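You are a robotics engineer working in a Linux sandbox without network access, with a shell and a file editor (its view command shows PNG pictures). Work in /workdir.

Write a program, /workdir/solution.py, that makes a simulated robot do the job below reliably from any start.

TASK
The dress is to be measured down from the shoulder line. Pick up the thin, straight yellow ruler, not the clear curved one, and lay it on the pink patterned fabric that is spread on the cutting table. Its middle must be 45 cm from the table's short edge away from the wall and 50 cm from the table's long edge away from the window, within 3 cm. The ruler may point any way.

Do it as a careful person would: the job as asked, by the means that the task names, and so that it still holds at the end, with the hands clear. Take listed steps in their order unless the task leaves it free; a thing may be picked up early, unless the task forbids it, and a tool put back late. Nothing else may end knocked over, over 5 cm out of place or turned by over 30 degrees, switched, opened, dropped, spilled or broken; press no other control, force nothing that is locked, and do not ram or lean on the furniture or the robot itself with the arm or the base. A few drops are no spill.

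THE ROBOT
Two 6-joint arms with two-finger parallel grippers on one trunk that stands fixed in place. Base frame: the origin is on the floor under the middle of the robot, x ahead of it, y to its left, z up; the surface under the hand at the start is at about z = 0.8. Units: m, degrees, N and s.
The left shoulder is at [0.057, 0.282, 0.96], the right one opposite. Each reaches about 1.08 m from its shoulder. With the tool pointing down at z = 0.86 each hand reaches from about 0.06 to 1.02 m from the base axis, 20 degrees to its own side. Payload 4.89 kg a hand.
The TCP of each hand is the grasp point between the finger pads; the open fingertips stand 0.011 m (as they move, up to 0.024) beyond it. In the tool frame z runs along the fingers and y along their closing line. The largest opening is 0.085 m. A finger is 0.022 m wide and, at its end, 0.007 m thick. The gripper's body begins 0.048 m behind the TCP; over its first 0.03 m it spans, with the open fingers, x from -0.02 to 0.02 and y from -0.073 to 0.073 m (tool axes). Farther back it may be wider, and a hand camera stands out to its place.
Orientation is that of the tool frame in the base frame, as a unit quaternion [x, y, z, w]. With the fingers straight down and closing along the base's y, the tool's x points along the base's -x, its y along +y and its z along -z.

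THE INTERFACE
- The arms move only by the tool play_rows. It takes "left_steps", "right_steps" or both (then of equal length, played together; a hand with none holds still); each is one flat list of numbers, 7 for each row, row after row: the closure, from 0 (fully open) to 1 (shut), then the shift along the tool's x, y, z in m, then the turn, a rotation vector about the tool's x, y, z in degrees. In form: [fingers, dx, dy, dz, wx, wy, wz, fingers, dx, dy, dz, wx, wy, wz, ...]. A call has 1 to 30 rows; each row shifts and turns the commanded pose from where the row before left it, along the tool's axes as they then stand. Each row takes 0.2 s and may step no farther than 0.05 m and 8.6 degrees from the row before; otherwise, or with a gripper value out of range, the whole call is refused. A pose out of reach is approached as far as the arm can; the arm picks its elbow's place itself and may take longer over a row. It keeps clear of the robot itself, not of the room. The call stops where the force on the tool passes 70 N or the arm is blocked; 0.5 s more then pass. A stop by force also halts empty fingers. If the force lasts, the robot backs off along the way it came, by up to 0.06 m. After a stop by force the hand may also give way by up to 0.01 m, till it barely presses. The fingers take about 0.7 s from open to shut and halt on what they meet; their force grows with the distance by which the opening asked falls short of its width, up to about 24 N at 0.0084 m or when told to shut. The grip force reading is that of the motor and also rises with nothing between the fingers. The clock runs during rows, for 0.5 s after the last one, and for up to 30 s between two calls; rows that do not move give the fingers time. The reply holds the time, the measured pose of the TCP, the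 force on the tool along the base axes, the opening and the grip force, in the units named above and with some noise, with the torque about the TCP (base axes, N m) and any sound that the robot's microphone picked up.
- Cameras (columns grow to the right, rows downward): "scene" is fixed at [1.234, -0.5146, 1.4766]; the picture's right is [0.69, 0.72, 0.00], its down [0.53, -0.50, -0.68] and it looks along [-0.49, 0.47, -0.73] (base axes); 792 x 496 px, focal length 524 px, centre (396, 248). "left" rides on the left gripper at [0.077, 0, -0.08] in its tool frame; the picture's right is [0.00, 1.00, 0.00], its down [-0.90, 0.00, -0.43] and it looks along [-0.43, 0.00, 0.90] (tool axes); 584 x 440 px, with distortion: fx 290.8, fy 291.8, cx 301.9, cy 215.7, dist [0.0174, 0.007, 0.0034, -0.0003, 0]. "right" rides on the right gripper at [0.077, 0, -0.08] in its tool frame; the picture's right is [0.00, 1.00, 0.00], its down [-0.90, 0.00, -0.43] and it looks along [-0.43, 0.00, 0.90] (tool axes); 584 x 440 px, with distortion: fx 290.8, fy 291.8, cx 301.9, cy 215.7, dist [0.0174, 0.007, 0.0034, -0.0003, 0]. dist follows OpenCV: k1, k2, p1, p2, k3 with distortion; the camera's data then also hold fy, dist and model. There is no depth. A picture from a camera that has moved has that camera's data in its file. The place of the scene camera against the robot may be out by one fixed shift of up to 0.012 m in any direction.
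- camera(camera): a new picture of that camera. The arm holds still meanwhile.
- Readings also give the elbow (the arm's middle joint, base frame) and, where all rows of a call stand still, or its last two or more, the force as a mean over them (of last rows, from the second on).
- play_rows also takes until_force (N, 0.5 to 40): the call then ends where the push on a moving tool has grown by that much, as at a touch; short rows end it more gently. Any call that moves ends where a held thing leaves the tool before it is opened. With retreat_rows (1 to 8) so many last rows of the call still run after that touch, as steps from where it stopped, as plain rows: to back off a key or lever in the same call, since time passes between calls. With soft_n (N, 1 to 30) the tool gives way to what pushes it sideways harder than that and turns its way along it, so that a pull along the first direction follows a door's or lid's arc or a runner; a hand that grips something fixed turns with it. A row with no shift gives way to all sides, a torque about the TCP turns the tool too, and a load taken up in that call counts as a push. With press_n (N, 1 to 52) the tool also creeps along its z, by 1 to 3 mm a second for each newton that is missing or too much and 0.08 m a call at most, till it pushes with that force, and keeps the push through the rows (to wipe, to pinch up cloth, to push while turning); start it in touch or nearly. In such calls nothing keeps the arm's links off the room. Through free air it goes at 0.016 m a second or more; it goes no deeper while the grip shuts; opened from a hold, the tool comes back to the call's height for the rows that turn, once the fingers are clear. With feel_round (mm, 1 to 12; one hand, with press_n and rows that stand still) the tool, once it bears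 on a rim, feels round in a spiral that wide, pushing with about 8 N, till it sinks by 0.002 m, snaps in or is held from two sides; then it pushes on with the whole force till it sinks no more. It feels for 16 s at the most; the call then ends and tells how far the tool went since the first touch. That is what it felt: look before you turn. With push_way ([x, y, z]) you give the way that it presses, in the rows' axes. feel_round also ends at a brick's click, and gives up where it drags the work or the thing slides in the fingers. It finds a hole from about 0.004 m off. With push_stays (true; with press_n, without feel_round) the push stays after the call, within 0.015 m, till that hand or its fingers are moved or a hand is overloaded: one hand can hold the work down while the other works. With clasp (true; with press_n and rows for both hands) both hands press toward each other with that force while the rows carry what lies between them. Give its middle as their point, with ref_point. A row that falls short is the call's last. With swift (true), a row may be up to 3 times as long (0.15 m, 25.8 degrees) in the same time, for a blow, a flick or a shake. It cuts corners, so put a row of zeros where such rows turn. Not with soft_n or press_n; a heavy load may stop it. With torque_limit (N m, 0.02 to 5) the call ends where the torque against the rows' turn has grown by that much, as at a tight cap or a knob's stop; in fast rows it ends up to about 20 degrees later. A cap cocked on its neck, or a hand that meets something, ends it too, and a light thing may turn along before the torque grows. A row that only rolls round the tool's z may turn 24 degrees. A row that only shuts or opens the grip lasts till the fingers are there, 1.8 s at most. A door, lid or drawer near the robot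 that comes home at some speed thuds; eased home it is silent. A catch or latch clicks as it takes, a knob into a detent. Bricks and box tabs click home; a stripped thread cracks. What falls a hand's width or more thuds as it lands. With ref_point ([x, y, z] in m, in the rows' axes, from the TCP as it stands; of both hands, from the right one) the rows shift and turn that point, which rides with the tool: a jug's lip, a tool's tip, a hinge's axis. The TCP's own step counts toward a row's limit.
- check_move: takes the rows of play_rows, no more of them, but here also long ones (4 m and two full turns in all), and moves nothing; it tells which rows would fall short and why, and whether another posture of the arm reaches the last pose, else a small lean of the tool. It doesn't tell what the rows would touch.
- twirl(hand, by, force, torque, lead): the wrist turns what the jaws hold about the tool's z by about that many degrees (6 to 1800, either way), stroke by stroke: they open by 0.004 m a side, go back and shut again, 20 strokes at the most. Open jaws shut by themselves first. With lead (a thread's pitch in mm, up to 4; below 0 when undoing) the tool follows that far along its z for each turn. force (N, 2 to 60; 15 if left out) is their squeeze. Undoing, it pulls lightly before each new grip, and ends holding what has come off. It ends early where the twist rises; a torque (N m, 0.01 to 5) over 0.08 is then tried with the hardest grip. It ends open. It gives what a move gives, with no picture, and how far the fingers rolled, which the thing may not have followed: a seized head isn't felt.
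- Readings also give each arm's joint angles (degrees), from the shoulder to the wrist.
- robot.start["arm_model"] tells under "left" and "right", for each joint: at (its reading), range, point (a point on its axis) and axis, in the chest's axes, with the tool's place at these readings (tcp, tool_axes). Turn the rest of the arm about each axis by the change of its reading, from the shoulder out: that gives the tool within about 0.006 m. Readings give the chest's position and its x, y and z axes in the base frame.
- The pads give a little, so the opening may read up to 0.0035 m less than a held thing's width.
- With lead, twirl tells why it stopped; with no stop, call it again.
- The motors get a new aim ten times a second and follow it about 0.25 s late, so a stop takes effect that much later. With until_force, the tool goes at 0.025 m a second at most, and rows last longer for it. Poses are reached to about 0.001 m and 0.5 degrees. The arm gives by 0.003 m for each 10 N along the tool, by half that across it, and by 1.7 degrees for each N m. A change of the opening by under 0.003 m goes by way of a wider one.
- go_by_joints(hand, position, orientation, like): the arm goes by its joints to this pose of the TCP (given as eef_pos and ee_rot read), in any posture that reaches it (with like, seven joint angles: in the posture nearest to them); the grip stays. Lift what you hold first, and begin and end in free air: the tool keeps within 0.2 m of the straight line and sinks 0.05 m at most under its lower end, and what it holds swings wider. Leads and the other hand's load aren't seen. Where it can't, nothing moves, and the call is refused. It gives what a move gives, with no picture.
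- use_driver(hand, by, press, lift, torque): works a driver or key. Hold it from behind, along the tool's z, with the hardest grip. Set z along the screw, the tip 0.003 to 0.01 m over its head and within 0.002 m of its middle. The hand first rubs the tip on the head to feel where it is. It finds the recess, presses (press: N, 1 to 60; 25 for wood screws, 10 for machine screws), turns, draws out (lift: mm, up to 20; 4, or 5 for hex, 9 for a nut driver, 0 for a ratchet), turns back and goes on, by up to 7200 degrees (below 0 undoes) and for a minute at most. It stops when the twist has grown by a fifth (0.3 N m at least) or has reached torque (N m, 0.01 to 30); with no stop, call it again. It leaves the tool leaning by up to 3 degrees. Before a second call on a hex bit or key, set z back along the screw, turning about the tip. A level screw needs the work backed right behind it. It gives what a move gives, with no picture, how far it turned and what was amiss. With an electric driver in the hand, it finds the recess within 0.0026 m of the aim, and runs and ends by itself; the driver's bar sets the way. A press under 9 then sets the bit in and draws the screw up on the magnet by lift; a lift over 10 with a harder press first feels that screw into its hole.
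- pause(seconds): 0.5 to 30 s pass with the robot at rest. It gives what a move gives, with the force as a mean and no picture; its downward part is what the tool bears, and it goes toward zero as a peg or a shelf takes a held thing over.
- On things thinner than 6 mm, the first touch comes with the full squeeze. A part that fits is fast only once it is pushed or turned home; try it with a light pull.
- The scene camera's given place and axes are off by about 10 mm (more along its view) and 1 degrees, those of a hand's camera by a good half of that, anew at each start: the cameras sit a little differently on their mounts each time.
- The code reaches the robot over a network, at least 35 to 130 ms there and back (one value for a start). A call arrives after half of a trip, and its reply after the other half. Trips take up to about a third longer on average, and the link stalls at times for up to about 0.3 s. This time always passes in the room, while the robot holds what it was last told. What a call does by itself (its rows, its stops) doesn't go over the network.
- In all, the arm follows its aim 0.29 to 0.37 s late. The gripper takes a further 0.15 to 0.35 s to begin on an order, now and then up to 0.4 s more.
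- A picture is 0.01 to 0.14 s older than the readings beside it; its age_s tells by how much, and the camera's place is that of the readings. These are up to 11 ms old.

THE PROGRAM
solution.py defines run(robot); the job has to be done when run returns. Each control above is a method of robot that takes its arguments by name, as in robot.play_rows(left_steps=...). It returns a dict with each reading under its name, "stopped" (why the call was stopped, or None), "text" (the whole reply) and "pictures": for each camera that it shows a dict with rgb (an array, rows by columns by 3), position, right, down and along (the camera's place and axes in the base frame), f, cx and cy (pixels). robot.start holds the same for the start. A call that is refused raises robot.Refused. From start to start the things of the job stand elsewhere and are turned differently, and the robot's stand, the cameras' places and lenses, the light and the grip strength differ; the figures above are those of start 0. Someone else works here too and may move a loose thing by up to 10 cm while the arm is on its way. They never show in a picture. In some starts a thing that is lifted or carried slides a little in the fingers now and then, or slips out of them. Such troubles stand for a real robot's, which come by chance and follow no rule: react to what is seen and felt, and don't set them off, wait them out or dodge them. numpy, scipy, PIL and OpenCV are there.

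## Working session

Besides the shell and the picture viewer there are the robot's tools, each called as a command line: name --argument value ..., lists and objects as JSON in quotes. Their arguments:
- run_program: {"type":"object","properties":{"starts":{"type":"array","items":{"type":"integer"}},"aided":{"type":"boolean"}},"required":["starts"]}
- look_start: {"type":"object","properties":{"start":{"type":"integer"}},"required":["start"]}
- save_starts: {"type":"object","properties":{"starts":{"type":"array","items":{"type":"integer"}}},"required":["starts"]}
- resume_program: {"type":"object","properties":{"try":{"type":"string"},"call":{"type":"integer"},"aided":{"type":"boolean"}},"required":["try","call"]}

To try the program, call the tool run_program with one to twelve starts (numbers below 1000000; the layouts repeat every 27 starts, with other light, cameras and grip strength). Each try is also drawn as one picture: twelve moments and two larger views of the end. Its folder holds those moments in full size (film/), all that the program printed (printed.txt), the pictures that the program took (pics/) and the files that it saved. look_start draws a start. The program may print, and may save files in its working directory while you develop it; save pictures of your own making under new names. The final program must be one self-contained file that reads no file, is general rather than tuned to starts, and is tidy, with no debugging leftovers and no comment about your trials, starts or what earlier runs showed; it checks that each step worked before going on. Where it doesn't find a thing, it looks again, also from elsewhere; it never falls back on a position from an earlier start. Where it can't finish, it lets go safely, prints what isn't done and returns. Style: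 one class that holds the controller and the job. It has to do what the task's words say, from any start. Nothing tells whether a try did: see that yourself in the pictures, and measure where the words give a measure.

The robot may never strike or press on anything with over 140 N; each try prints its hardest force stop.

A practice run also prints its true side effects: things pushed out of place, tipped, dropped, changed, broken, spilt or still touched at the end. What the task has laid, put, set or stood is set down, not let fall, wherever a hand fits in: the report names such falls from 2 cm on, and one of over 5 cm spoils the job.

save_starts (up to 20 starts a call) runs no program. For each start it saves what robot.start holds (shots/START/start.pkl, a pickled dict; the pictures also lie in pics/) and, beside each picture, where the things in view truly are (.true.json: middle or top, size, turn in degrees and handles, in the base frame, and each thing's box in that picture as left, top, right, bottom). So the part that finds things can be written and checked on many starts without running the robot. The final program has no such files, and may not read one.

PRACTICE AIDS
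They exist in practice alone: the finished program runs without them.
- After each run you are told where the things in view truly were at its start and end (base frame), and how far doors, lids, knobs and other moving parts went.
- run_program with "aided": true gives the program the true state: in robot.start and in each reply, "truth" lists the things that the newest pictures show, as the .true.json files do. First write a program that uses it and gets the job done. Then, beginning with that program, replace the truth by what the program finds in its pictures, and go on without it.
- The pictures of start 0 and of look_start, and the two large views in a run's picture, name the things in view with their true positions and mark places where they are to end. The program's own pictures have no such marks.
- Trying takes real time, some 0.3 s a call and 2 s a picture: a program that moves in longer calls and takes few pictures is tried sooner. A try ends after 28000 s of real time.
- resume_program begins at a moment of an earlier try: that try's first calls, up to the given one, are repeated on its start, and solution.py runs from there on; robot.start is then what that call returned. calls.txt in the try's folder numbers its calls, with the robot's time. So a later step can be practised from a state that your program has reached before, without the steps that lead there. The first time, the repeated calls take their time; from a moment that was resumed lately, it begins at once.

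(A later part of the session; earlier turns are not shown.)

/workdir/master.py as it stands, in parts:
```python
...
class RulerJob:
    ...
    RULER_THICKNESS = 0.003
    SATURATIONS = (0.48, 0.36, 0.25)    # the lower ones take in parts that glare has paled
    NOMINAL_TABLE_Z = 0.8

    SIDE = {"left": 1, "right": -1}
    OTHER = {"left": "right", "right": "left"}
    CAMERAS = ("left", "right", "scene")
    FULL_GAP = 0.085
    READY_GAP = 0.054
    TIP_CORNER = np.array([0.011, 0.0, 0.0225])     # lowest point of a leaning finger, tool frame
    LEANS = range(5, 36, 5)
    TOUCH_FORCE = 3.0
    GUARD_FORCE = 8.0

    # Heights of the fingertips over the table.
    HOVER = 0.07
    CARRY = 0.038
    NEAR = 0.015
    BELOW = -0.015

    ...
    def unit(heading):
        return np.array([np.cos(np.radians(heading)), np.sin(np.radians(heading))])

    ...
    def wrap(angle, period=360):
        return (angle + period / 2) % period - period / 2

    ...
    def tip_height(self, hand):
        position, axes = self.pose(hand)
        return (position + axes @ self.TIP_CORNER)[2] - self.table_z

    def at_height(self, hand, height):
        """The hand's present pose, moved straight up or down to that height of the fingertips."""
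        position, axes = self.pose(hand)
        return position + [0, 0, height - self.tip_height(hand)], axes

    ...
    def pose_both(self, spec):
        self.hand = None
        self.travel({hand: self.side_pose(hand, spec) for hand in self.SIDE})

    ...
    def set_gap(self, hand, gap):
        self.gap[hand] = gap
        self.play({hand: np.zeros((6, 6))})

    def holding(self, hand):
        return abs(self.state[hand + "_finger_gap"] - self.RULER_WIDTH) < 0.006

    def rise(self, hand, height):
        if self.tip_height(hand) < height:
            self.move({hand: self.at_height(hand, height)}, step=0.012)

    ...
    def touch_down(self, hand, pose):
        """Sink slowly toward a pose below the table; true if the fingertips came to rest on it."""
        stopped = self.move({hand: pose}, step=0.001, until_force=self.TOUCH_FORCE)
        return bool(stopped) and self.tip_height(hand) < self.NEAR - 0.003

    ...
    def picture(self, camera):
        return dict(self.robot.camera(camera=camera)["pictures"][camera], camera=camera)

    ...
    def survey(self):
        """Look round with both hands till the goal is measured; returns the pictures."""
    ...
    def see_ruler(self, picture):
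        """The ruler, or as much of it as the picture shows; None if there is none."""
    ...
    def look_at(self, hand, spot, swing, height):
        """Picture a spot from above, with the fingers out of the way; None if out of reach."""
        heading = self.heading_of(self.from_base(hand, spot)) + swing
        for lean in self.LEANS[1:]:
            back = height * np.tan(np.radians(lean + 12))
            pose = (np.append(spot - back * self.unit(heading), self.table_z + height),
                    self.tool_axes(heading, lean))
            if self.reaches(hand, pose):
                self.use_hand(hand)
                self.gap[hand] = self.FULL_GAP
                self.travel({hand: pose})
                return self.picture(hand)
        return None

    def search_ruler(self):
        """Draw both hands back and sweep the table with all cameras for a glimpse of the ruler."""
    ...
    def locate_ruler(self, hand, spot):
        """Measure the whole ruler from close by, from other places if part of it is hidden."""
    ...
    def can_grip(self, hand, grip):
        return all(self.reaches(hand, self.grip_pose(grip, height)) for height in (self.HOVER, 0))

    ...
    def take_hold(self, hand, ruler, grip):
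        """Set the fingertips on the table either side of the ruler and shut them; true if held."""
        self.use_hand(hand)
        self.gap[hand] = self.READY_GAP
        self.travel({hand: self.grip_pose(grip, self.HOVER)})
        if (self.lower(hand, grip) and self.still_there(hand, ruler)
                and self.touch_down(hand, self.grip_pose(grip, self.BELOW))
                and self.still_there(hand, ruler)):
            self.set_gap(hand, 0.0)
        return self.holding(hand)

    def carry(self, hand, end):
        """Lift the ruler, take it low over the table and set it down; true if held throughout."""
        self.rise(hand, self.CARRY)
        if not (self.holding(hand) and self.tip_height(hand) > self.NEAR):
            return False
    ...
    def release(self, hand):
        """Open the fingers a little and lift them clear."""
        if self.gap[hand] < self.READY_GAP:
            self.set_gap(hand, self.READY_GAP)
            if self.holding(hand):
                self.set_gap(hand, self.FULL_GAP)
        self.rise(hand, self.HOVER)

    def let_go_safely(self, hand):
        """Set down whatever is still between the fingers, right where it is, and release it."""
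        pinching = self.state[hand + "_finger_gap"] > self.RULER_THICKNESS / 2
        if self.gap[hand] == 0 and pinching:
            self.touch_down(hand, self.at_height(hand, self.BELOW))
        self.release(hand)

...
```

run_program --starts '[34,36,17]' --aided true

```text
start 34: the program crashed; ended at 707 s after 444 calls; force stops 0; side effects: straight ruler tipped; dress fabric was pushed out of place; picture: runs/009_start34/film.png
truly, at the start (base frame, m): ruler middle [0.757, 0.078, 0.801], turned -45.0 degrees; curved ruler middle [0.643, 0.326, 0.801], turned -52.0 degrees; clothes brush middle [0.378, 0.103, 0.816], turned -33.0 degrees
truly, at the end (base frame, m): ruler middle [0.772, 0.101, 0.818], turned -41.0 degrees; cutting table top [1.143, 0.037, 0.8], turned -45.0 degrees; curved ruler middle [0.643, 0.326, 0.801], turned -52.0 degrees; clothes brush middle [0.378, 0.103, 0.816], turned -33.0 degrees
border [0.78008006 0.10230101] -45.082887318638285
lean 20 at -32 True tip 0.8018 0.0339 38.7 (0.801, 0) carried True (0.801, 0)
lean 20 at -79 True tip 0.8008 0.034 38.8 (0.801, 0) carried True (0.801, 0)
lean 20 at -35 True tip 0.8013 0.0341 38.8 (0.802, 1) carried True (0.802, 2)
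lean 20 at -29 True tip 0.8019 0.034 38.5 (0.802, 3) carried True (0.802, 2)
lean 20 at -26 True tip 0.8017 0.0342 38.4 (0.803, 2) carried True (0.803, 2)
lean 20 at -22 True tip 0.8011 0.0341 39.1 (0.803, 2) carried True (0.803, 0)
lean 20 at -17 True tip 0.8020 0.0317 38.4 (0.81, 24) carried True (0.803, 0)
lean 20 at -9 True tip 0.8020 0.0339 38.4 (0.803, 0) carried True (0.803, 0)
lean 20 at -1 True tip 0.8016 0.0342 38.4 (0.803, 0) carried True (0.803, 0)
lean 20 at 11 True tip 0.8017 0.0342 37.4 (0.803, 0) carried True (0.803, 0)
lean 20 at 18 True tip 0.8019 0.034 33.5 (0.803, 0) carried True (0.803, 0)
lean 20 at 25 True tip 0.8021 0.0339 38.3 (0.803, 0) carried True (0.803, 0)
lean 20 at 32 True tip 0.8020 0.0337 38.0 (0.803, 0) carried True (0.802, 1)
lean 5 at -80 False tip 0.8037 0.0 28.6 (0.801, 0) (0.801, 0)
lean 5 at -113 True tip 0.8009 0.0341 38.2 (0.801, 0) carried True (0.803, 0)
lean 5 at -36 True tip 0.8021 0.0338 37.1 (0.803, 0) carried True (0.803, 0)
lean 5 at -29 False tip 0.8030 0.0035 12.7 (0.819, 91) (0.813, 37)
lean 5 at -25 False tip 0.8030 0.0039 38.7 (0.82, 92) (0.812, 26)
lean 5 at -28 False tip 0.8028 0.0039 38.7 (0.819, 91) (0.812, 13)
lean 5 at -30 True tip 0.8016 0.0335 38.1 (0.813, 11) carried True (0.803, 0)
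lean 5 at -9 True tip 0.8017 0.0339 36.2 (0.804, 0) carried True (0.803, 0)
Traceback (most recent call last):
  File "solution.py", line 769, in run
    j.let_go_safely(hand); ruler = j.locate_ruler(hand, j.pose(hand)[0][:2])
                                   ~~~~~~~~~~~~~~^^^^^^^^^^^^^^^^^^^^^^^^^^^
  File "solution.py", line 551, in locate_ruler
    raise RuntimeError("the yellow ruler could not be seen whole")
RuntimeError: the yellow ruler could not be seen whole

start 36: the program crashed; ended at 810 s after 495 calls; force stops 1, the hardest at 70 N; side effects: straight ruler tipped; picture: runs/009_start36/film.png
truly, at the start (base frame, m): ruler middle [0.812, 0.0, 0.801], turned -45.0 degrees; cutting table top [1.179, 0.002, 0.8], turned -45.0 degrees; curved ruler middle [0.715, 0.327, 0.801], turned -52.0 degrees; clothes brush middle [0.414, 0.067, 0.816], turned -33.0 degrees
truly, at the end (base frame, m): ruler middle [0.847, 0.039, 0.818], turned -48.0 degrees; cutting table top [1.179, 0.002, 0.8], turned -45.0 degrees; curved ruler middle [0.722, 0.333, 0.801], turned -52.0 degrees
border [0.84528889 0.03147799] -45.10638761237723
lean 20 at -47 True tip 0.8011 0.034 35.5 (0.801, 0) carried True (0.801, 0)
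lean 20 at -81 True tip 0.8007 0.0337 36.3 (0.801, 0) carried True (0.801, 0)
lean 20 at -37 True tip 0.8007 0.0341 36.0 (0.801, 0) carried True (0.801, 0)
lean 20 at -30 True tip 0.8008 0.0341 36.1 (0.801, 0) carried True (0.801, 0)
lean 20 at -26 True tip 0.8013 0.034 36.2 (0.801, 0) carried True (0.802, 1)
lean 20 at -22 True tip 0.8019 0.0344 35.2 (0.802, 1) carried True (0.802, 2)
lean 20 at -20 True tip 0.8007 0.0341 35.6 (0.802, 2) carried False (0.803, 0)
lean 20 at 5 True tip 0.8021 0.034 34.1 (0.803, 0) carried True (0.803, 0)
lean 20 at -1 True tip 0.8017 0.0342 35.2 (0.803, 0) carried True (0.803, 0)
lean 20 at 7 True tip 0.8020 0.0337 36.2 (0.803, 0) carried True (0.803, 0)
lean 20 at 17 True tip 0.8018 0.034 32.2 (0.803, 0) carried True (0.803, 0)
lean 20 at 22 True tip 0.8020 0.0339 35.6 (0.803, 1) carried True (0.803, 1)
lean 20 at 29 True tip 0.8020 0.0339 35.2 (0.803, 2) carried True (0.801, 0)
lean 5 at -82 True tip 0.8007 0.034 35.5 (0.801, 0) carried False (0.802, 2)
lean 5 at -75 False tip 0.8037 0.0002 26.4 (0.801, 0) (0.801, 0)
lean 5 at -101 True tip 0.8008 0.0337 36.2 (0.801, 0) carried False (0.803, 0)
lean 5 at -81 True tip 0.8014 0.0343 35.9 (0.803, 0) carried True (0.803, 0)
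lean 5 at -27 True tip 0.8017 0.0343 33.9 (0.803, 0) carried True (0.803, 0)
lean 5 at -23 True tip 0.8021 0.034 33.1 (0.803, 2) carried False (0.803, 0)
lean 5 at -33 True tip 0.8017 0.034 35.6 (0.803, 0) carried True (0.803, 0)
Traceback (most recent call last):
  File "solution.py", line 769, in run
    j.let_go_safely(hand); ruler = j.locate_ruler(hand, j.pose(hand)[0][:2])
                                   ~~~~~~~~~~~~~~^^^^^^^^^^^^^^^^^^^^^^^^^^^
  File "solution.py", line 551, in locate_ruler
    raise RuntimeError("the yellow ruler could not be seen whole")
RuntimeError: the yellow ruler could not be seen whole

start 17: the program ran to its end; ended at 238 s after 136 calls; force stops 0; side effects: none; picture: runs/009_start17/film.png
truly, at the start (base frame, m): ruler middle [0.849, -0.049, 0.801], turned -90.0 degrees; cutting table top [1.085, -0.182, 0.8], turned -90.0 degrees; clothes brush middle [0.59, 0.405, 0.816], turned -78.0 degrees
truly, at the end (base frame, m): ruler middle [0.872, -0.047, 0.803], turned -91.0 degrees; cutting table top [1.085, -0.182, 0.8], turned -90.0 degrees
border [ 0.87211071 -0.0500843 ] -90.19882203483343
lean 20 at -24 True tip 0.8014 0.0341 23.9 (0.801, 0) carried False (0.801, 0)
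lean 20 at -59 True tip 0.8007 0.0343 23.8 (0.801, 0) carried True (0.801, 0)
lean 20 at -37 True tip 0.8015 0.0341 23.5 (0.801, 0) carried True (0.802, 1)
lean 20 at -31 True tip 0.8018 0.0339 24.2 (0.802, 2) carried True (0.802, 2)
lean 20 at -27 True tip 0.8008 0.034 23.9 (0.802, 2) carried True (0.802, 2)
lean 20 at -23 True tip 0.8019 0.0338 24.2 (0.803, 2) carried True (0.803, 2)
lean 20 at -19 True tip 0.8007 0.0338 23.7 (0.803, 1) carried True (0.803, 0)
lean 20 at -10 True tip 0.8018 0.0341 23.5 (0.803, 0) carried True (0.803, 0)
no reach
no reach
no reach
no reach
no reach
no reach
no reach
no reach
no reach
no reach
no reach
no reach
no reach
no reach
no reach
no reach
no reach
no reach
```

View /workdir/runs/009_start34/film.png

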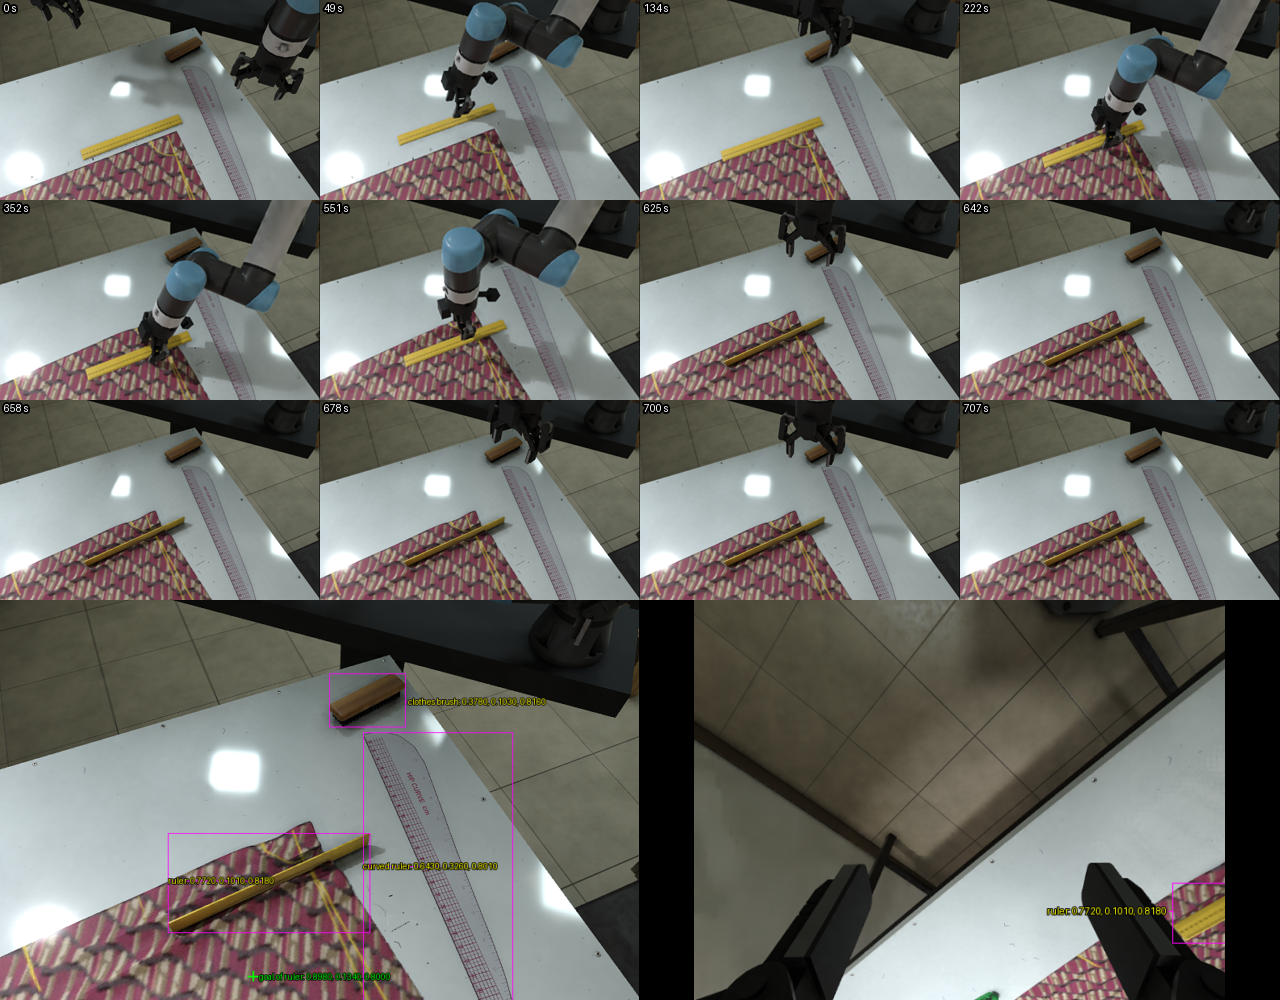

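View /workdir/runs/009_start36/film.png

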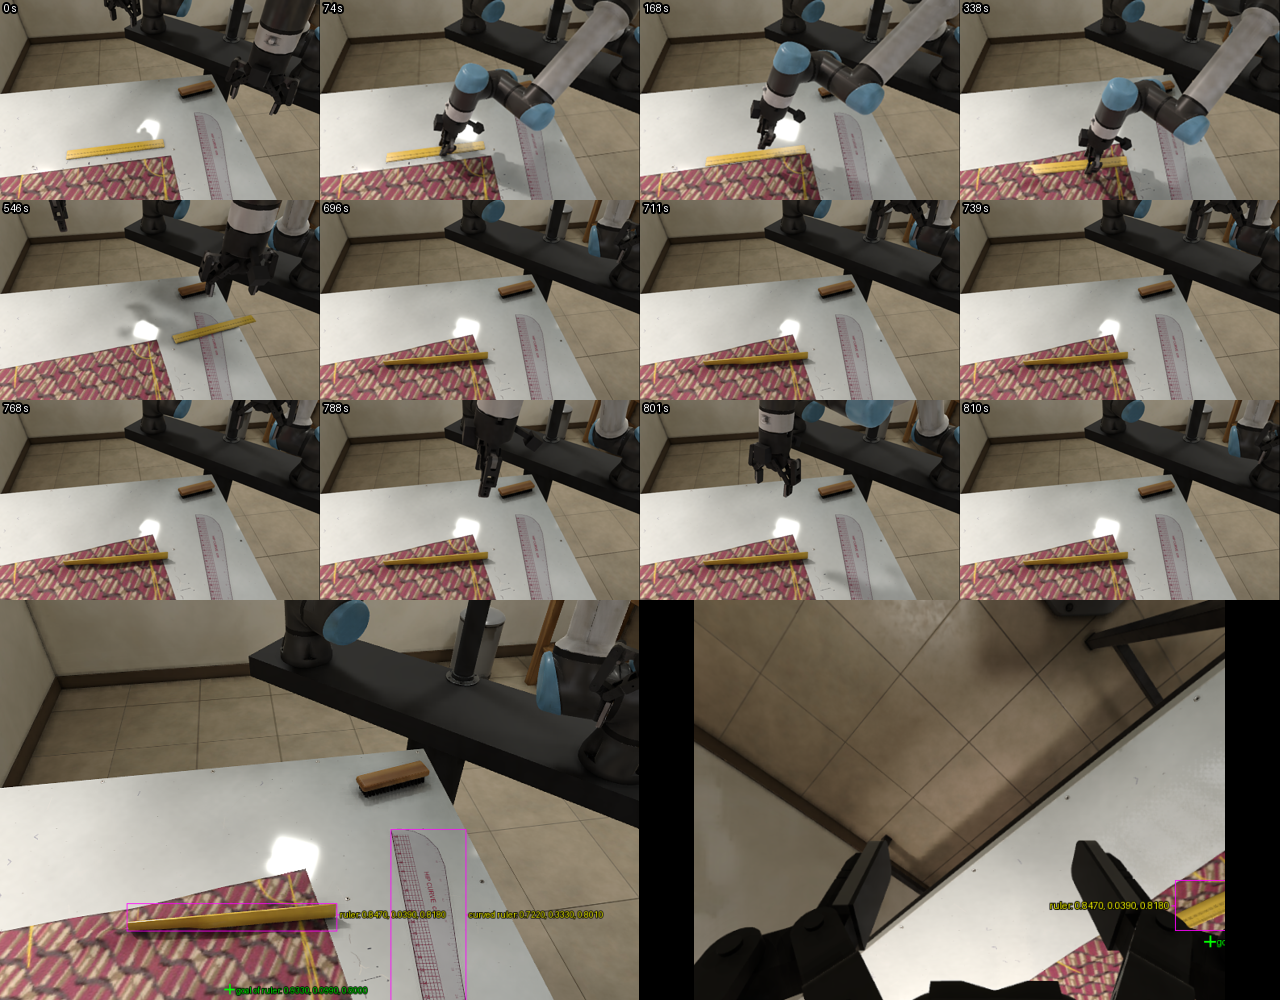

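```bash
cd /workdir; grep -n "70 N\|passes\|passed" runs/009_start36/log.txt | head; grep -v "gap 0.08\|^[0-9.]* see\|THERE True" runs/009_start36/log.txt | awk '$1>590' | cut -c1-190 | head -60
```

```text
465:687.1 left 6 [0.8309, 0.0471, 0.8276] tip 0.8042 roll -0.1 F [0.5, 0.9, 0.4] gap 0.0461 1.6 elb 52.7 stopped in row 1 (left hand): the force on the tool passed its limit at 70  
592.1 left 11 [0.815, 0.0263, 0.8372] tip 0.8139 roll 0.0 F [0.9, 0.4, 0.1] gap 0.0542 0.1 elb 53.4  
592.1 truth [([0.828, 0.011, 0.803], -45.0, 0)]
596.4 left 30 [0.815, 0.0257, 0.8219] tip 0.7985 roll 0.1 F [0.3, 0.1, 0.0] gap 0.0542 0.1 elb 54.7 stopped in row 18 (left hand): the force on the tool changed by as much as  
596.4 truth [([0.828, 0.011, 0.803], -45.0, 0)]
599.2 left 6 [0.8147, 0.0258, 0.8251] tip 0.8017 roll 0.2 F [0.5, 0.6, 6.2] gap 0.0343 33.9 elb 54.7  
600.5 left 3 [0.8156, 0.0247, 0.8563] tip 0.8329 roll 0.2 F [0.0, -0.2, -0.4] gap 0.0343 34.2 elb 52.8  
601.5 left 1 [0.8136, 0.0312, 0.8581] tip 0.8347 roll -0.3 F [0.1, -0.3, -1.1] gap 0.0343 34.5 elb 53.2  
603.2 left 5 [0.8169, 0.0313, 0.8378] tip 0.8145 roll 0.1 F [0.4, -0.2, -0.4] gap 0.0343 34.3 elb 53.6  
606.6 left 30 [0.815, 0.03, 0.8253] tip 0.8019 roll -0.0 F [-0.6, -0.7, 0.5] gap 0.0343 34.0 elb 55.1 stopped in row 15 (left hand): the force on the tool changed by as much as  
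608.1 left 19 [0.8147, 0.0304, 0.8253] tip 0.8019 roll -0.0 F [0.5, 0.1, 1.4] gap 0.0343 34.3 elb 55.2 stopped in row 4 (left hand): the force on the tool changed by as much as w 
610.4 left 6 [0.8147, 0.0304, 0.8253] tip 0.8019 roll -0.0 F [0.4, -0.8, 0.1] gap 0.0541 0.0 elb 55.2  
612.3 left 6 [0.8136, 0.0303, 0.8903] tip 0.8669 roll -0.0 F [0.3, -0.5, 0.2] gap 0.0541 0.0 elb 51.8  
614.8 truth [([0.829, 0.015, 0.803], -46.0, 0)]
617.6 left 9 [0.8148, 0.0283, 0.8893] tip 0.8659 roll 0.0 F [0.6, 0.5, -0.1] gap 0.054 0.0 elb 50.9  
620.5 left 11 [0.8154, 0.0297, 0.8372] tip 0.8138 roll -0.0 F [0.1, 0.5, 0.2] gap 0.054 0.0 elb 54.2  
620.5 truth [([0.829, 0.015, 0.803], -46.0, 0)]
625.1 left 30 [0.8155, 0.0302, 0.8222] tip 0.7989 roll 0.2 F [-0.3, -0.9, 0.3] gap 0.054 0.1 elb 54.3 stopped in row 20 (left hand): the force on the tool changed by as much as  
625.1 truth [([0.829, 0.015, 0.803], -46.0, 0)]
627.9 left 6 [0.8169, 0.031, 0.8254] tip 0.8021 roll 0.2 F [-0.1, 1.4, 6.5] gap 0.034 33.1 elb 54.0  
629.3 left 3 [0.8157, 0.0311, 0.8561] tip 0.8328 roll 0.1 F [-0.5, 0.4, 1.0] gap 0.034 32.8 elb 52.8  
630.6 left 1 [0.8179, 0.0331, 0.8589] tip 0.8355 roll 0.1 F [-0.7, 0.0, -0.5] gap 0.0002 19.2 elb 52.7 stopped in row 1 (left hand): the held thing left the tool; the commanded p 
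633.1 left 6 [0.8179, 0.0331, 0.8589] tip 0.8355 roll 0.1 F [0.4, 0.7, -0.1] gap 0.0539 0.0 elb 52.7  
634.5 left 3 [0.8172, 0.0341, 0.892] tip 0.8686 roll 0.1 F [0.4, 0.4, 0.6] gap 0.0539 0.0 elb 50.9  
636.8 truth [([0.824, 0.007, 0.803], -44.0, 0)]
639.2 left 8 [0.8118, 0.021, 0.8936] tip 0.8703 roll 0.1 F [0.6, 0.2, -1.4] gap 0.0548 0.0 elb 50.2  
642.3 left 12 [0.8066, 0.0195, 0.8333] tip 0.8100 roll 0.2 F [0.1, -0.9, -0.3] gap 0.0541 0.1 elb 54.9  
642.3 truth [([0.824, 0.007, 0.803], -44.0, 0)]
646.0 left 28 [0.8081, 0.0193, 0.8222] tip 0.7988 roll -0.1 F [-0.8, 0.5, 0.8] gap 0.0542 0.1 elb 55.2 stopped in row 15 (left hand): the force on the tool changed by as much as  
646.0 truth [([0.824, 0.007, 0.803], -44.0, 0)]
648.6 left 6 [0.8083, 0.0197, 0.8251] tip 0.8017 roll -0.0 F [-0.5, 0.3, 5.1] gap 0.034 35.6 elb 55.3  
650.0 left 3 [0.8081, 0.0197, 0.8566] tip 0.8332 roll -0.1 F [-1.0, 0.0, 0.1] gap 0.034 35.7 elb 53.7  
651.1 left 2 [0.8244, 0.0391, 0.859] tip 0.8356 roll -0.0 F [-0.2, -1.5, -0.1] gap 0.034 35.4 elb 51.7  
652.8 left 5 [0.8235, 0.0405, 0.8365] tip 0.8131 roll -0.0 F [-0.1, 0.2, -0.5] gap 0.034 35.2 elb 53.3  
656.4 left 30 [0.8224, 0.0399, 0.8255] tip 0.8021 roll -0.1 F [-0.4, -0.6, 1.4] gap 0.034 35.6 elb 54.0 stopped in row 15 (left hand): the force on the tool changed by as much as  
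657.8 left 20 [0.822, 0.0401, 0.8256] tip 0.8022 roll -0.1 F [0.0, 0.4, 1.1] gap 0.034 35.3 elb 54.2 stopped in row 4 (left hand): the force on the tool changed by as much as w 
660.1 left 6 [0.8221, 0.04, 0.8256] tip 0.8022 roll -0.1 F [-0.1, 0.5, -0.7] gap 0.0537 0.1 elb 54.2  
662.1 left 6 [0.8206, 0.0392, 0.8899] tip 0.8665 roll 0.0 F [0.3, 0.1, 0.1] gap 0.0537 0.1 elb 50.7  
664.6 truth [([0.837, 0.024, 0.803], -46.0, 0)]
667.0 left 8 [0.8242, 0.0393, 0.8919] tip 0.8685 roll -0.1 F [-0.3, -0.4, 1.4] gap 0.0546 0.1 elb 49.4  
670.1 left 12 [0.8206, 0.0384, 0.8363] tip 0.8129 roll -0.1 F [-0.4, 0.4, 0.1] gap 0.0546 0.1 elb 53.8  
670.1 truth [([0.837, 0.024, 0.803], -46.0, 0)]
674.5 left 30 [0.8225, 0.0368, 0.8223] tip 0.7989 roll -0.0 F [-0.8, -1.3, 1.0] gap 0.0546 0.5 elb 53.6 stopped in row 18 (left hand): the force on the tool changed by as much as  
674.5 truth [([0.837, 0.024, 0.803], -45.0, 0)]
677.5 left 6 [0.8228, 0.0371, 0.8255] tip 0.8021 roll 0.3 F [0.8, 0.7, 5.5] gap 0.0341 34.7 elb 53.7  
678.8 left 3 [0.8216, 0.0381, 0.8553] tip 0.8319 roll 0.2 F [-0.1, 0.6, -0.4] gap 0.0341 34.5 elb 52.7  
679.7 left 1 [0.8311, 0.0452, 0.8598] tip 0.8364 roll -0.1 F [0.7, 0.4, -0.8] gap 0.0341 35.2 elb 50.4  
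681.4 left 5 [0.8306, 0.0475, 0.8368] tip 0.8134 roll -0.0 F [-0.4, -0.6, 0.4] gap 0.0341 34.4 elb 52.3  
684.6 left 30 [0.8309, 0.0475, 0.8255] tip 0.8021 roll -0.1 F [0.5, -0.5, 0.6] gap 0.0341 34.2 elb 52.7 stopped in row 13 (left hand): the force on the tool changed by as much as  
686.1 left 20 [0.8296, 0.0475, 0.8254] tip 0.8020 roll -0.0 F [-0.5, -0.6, 1.4] gap 0.0341 34.3 elb 52.9 stopped in row 5 (left hand): the force on the tool changed by as much as w 
687.1 left 6 [0.8309, 0.0471, 0.8276] tip 0.8042 roll -0.1 F [0.5, 0.9, 0.4] gap 0.0461 1.6 elb 52.7 stopped in row 1 (left hand): the force on the tool passed its limit at 70  
689.0 left 6 [0.8317, 0.0467, 0.8914] tip 0.8680 roll -0.1 F [0.8, 0.0, 0.6] gap 0.0548 0.1 elb 48.6  
691.5 truth [([0.847, 0.039, 0.818], -48.0, 89)]
691.5 truth [([0.847, 0.039, 0.818], -48.0, 89)]
695.2 truth [([0.847, 0.039, 0.818], -48.0, 89)]
695.2 truth [([0.847, 0.039, 0.818], -48.0, 89)]
695.2 truth [([0.847, 0.039, 0.818], -48.0, 89)]
697.7 truth [([0.847, 0.039, 0.818], -48.0, 89)]
697.7 truth [([0.847, 0.039, 0.818], -48.0, 89)]
697.7 truth [([0.847, 0.039, 0.818], -48.0, 89)]
704.7 truth [([0.847, 0.039, 0.818], -48.0, 89)]
```

```bash
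cd /workdir; cp master.py master_v2.py; python3 - <<'E'
s=open('master.py').read()
s=s.replace("""    READY_GAP = 0.054
""","""    READY_GAP = 0.054
    SNUG_GAP = 0.039
    HOLD_GAP = 0.028        # squeezes the ruler, but can neither stand it on edge nor pinch fabric
""")
s=s.replace("LEANS = range(5, 36, 5)","LEANS = range(15, 36, 5)")
s=s.replace("for lean in self.LEANS[1:]:","for lean in (10, *self.LEANS):")
s=s.replace("""- self.RULER_WIDTH) < 0.006""","""- self.RULER_WIDTH) < 0.003""")
s=s.replace("""                and self.still_there(hand, ruler)):
            self.set_gap(hand, 0.0)
""","""                and self.still_there(hand, ruler)):
            # The fingers reach farther as they close; rising meanwhile keeps them from dragging.
            self.gap[hand] = self.SNUG_GAP
            self.rise(hand, self.tip_height(hand) + 0.003)
            self.set_gap(hand, self.SNUG_GAP)
            if self.touch_down(hand, self.at_height(hand, self.BELOW)):
                self.set_gap(hand, self.HOLD_GAP)
""")
s=s.replace("""        pinching = self.state[hand + "_finger_gap"] > self.RULER_THICKNESS / 2
        if self.gap[hand] == 0 and pinching:
""","""        if self.state[hand + "_finger_gap"] > self.gap[hand] + 0.002:
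""")
open('master.py','w').write(s)
E
cat > exp6.py <<'E'


class T(Logged):
    def still_there(self, h, r): return True

def run(robot):
    j = T(robot); j.survey(); hand = "left"
    ruler = j.locate_ruler(hand, (j.see_ruler(j.picture("scene")) or j.search_ruler())["middle"])
    rng = np.random.default_rng()
    F = j.fabric.astype(float)
    hd = j.corner[0] + 90 * np.round((ruler["heading"] - j.corner[0]) / 90); hd = j.wrap(hd + 60, 180) - 60
    n = j.unit(hd + 90); e = j.unit(hd)
    base = n * ((F @ n).min() - 0.003) + e * (j.goal @ e - 0.02)
    print("border", base, hd)
    def truth():
        if not any(x["name"] == "ruler" for x in j.state["truth"]):
            j.pose_both(j.PARK); j.state = dict(j.state, truth=robot.camera(camera="scene")["truth"])
        return [x for x in j.state["truth"] if x["name"] == "ruler"][0]
    def brief(): x = truth(); return "z%.0f t%d" % (x["centre"][2] * 1000 - 800, x["tilt"])
    for k in range(28):
        x = truth(); m = np.array(x["centre"][:2]); h = hd + j.wrap(x["yaw"] - hd, 180)
        if 20 < x["tilt"] < 160: print("ON EDGE"); break
        d = rng.uniform(-0.042, 0.03) if rng.random() < 0.75 else -0.09
        for _ in range(200):
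            lean = int(rng.choice([15, 20, 25, 30])); off = rng.choice([0.0, 0.03, 0.06]); hand = rng.choice(["left", "right"]) if _ > 50 else j.hand or "left"
            grip = (m - off * j.unit(h) + rng.uniform(-0.003, 0.003) * n, h, lean)
            end = (base + d * n - off * e, hd + rng.uniform(-2, 2), lean)
            if j.can_grip(hand, grip) and j.can_grip(hand, end): break
        else: print("no reach"); break
        ok = j.take_hold(hand, None, grip)
        out = ["L%d o%.0f" % (lean, off * 1000), "at %.0f" % (1000 * (m - base) @ n), "ok" if ok else "NOGRIP", "tip %.1f" % (1000 * (j.tip_height(hand) + j.table_z) - 800), j.state[hand + "_finger_gap"], j.state[hand + "_finger_force"], "Fz", j.state[hand + "_force"][2], brief()]
        if ok: out += ["" if j.carry(hand, end) else "SLIP"]
        j.release(hand)
        print(*out, brief(), "moved %.0f" % (1000 * np.linalg.norm(truth()["centre"][:2] - m)))
E
cat master.py harness.py exp6.py > solution.py; cat runs/006*/printed.txt | cut -c1-150
```

```text
15 0 False 29.4 0.0002 1,-32,t0
15 0.0305 True 14.2 0.0339 3,1,t0 2,1,t0 2,1,t0 2,1,t0 2,0,t0 2,1,t0 1,1,t0 True
0 0 True 37.2 0.0341 4,0,t0 4,0,t0 4,1,t0 4,1,t0 4,0,t0 4,1,t0 4,0,t0 True
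0 0.0305 True 17.4 0.034 2,1,t0 1,-35,t0 -20,-34,t0 -21,-34,t0 -21,-34,t0 -1,-37,t0 43,-34,t0 True
15 0 True 37.4 0.0341 2,1,t0 3,1,t0 2,0,t0 -3,-34,t0 LOST
15 0.0305 True 14.2 0.0342 0,0,t0 -0,0,t1 0,1,t0 0,1,t1 0,1,t0 -0,1,t0 0,-35,t0 True
0 0 True 37.1 0.034 2,0,t0 2,1,t1 1,1,t0 2,1,t0 2,1,t0 1,0,t0 2,1,t0 True
0 0.0305 True 14.4 0.0341 1,0,t0 1,0,t0 0,0,t0 0,1,t0 0,1,t0 1,1,t0 1,0,t0 True
15 0 False 0.0 0.0544 -13,-9,t0
15 0.0305 True 11.7 0.0341 2,1,t0 3,1,t0 3,1,t0 3,0,t0 2,1,t0 3,1,t0 2,1,t0 True
0 0 True 28.9 0.0341 2,1,t0 1,1,t0 -14,-39,t0 LOST
0 0.0305 True 11.2 0.0343 1,1,t0 2,1,t0 2,1,t0 1,0,t0 1,-39,t0 44,-39,t0 88,-38,t0 True
15 0 True 29.5 0.0339 4,0,t1 3,0,t1 4,0,t1 4,1,t1 3,0,t1 3,1,t1 3,0,t1 True
15 0.0305 True 11.2 0.0343 2,1,t0 2,1,t0 2,1,t0 2,1,t0 2,0,t1 2,1,t0 2,1,t0 True
0 0 True 29.0 0.0341 2,1,t0 2,1,t0 2,0,t0 1,0,t0 1,1,t0 2,1,t0 27,-40,t0 LOST
0 0.0305 True 0.0 0.031 3,-35,t0 -16,-39,t0 -57,-38,t0 -81,-38,t0 -57,-38,t0 -15,-39,t0 26,-39,t0 True
15 0 True 40.6 0.034 3,0,t0 3,1,t0 3,0,t0 3,0,t0 3,1,t0 3,1,t0 3,0,t0 True
15 0.0305 True 15.5 0.034 3,1,t0 -32,-38,t0 -71,-37,t0 -106,-39,t0 -74,-38,t0 -31,-39,t0 9,-38,t0 True
0 0 False 28.4 0.0002 3,-35,t0
0 0.0305 True 15.8 0.0338 2,0,t0 3,0,t0 2,1,t1 3,1,t1 3,1,t1 3,1,t1 10,-38,t0 True
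15 0 True 40.5 0.0342 1,0,t0 1,0,t0 0,-37,t0 LOST
15 0.0305 True 15.5 0.0343 2,1,t0 2,0,t0 2,1,t0 2,1,t0 2,1,t0 2,1,t1 2,1,t0 True
0 0 True 40.9 0.034 2,1,t0 2,0,t0 2,1,t1 2,1,t1 2,0,t1 2,1,t0 2,0,t1 True
0 0.0305 True 15.1 0.0339 3,1,t0 3,1,t0 2,1,t0 2,1,t1 3,1,t1 3,1,t0 2,0,t0 True
15 0 True 36.6 0.0342 1,0,t0 1,-0,t0 1,0,t1 2,-0,t1 1,-0,t1 1,1,t0 1,-0,t1 True
15 0.0305 True 10.6 0.0342 0,1,t0 0,1,t0 1,0,t0 1,1,t0 1,0,t1 1,1,t0 0,1,t0 True
0 0 True 36.7 0.0339 1,0,t0 1,1,t0 1,1,t0 1,0,t1 1,0,t0 1,1,t0 1,0,t0 True
0 0.0305 True 13.3 0.0339 -0,1,t0 0,1,t1 -0,1,t0 -0,1,t0 0,1,t0 -0,1,t0 1,1,t1 True
15 0 True 36.9 0.0339 1,1,t0 1,1,t0 2,1,t0 1,1,t0 1,1,t0 2,1,t0 1,1,t0 True
15 0.0305 True 0.1 0.0306 2,-35,t0 -41,-38,t0 -79,-39,t0 -113,-39,t0 -80,-37,t0 -40,-39,t0 3,-39,t0 True
0 0 True 37.3 0.0339 1,0,t0 1,0,t0 1,0,t0 1,0,t0 6,-39,t0 LOST
0 0.0305 True 11.7 0.0336 1,1,t0 0,1,t0 0,1,t0 -0,1,t0 0,1,t0 1,1,t0 1,0,t0 True
15 0 True 40.6 0.0341 -2,1,t0 -3,1,t0 -2,1,t0 -3,0,t0 -1,1,t0 -1,1,t0 -2,0,t0 True
15 0.0305 False 0.1 0.0543 31,-6,t0
0 0 True 40.3 0.0339 0,0,t0 0,1,t0 1,0,t0 -0,1,t1 0,1,t1 0,1,t0 0,1,t0 True
0 0.0305 True 19.0 0.0339 -2,1,t0 -3,1,t0 -2,1,t0 -3,1,t1 -3,1,t1 -2,0,t0 -2,0,t0 True
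15 0 True 36.0 0.0341 1,1,t0 0,1,t1 0,0,t1 1,1,t0 0,1,t0 0,1,t0 0,1,t1 True
15 0.0305 True 19.3 0.0341 -1,1,t0 1,1,t1 -0,0,t0 1,1,t0 0,1,t0 0,1,t0 -0,1,t0 True
0 0 True 41.0 0.034 -1,0,t0 -1,1,t0 -1,1,t0 -1,1,t0 -1,1,t0 -1,1,t0 -1,1,t0 True
0 0.0305 True 19.5 0.0341 -4,1,t0 -4,1,t0 -4,0,t0 -4,1,t0 -4,1,t1 -4,0,t0 -4,1,t0 True
```

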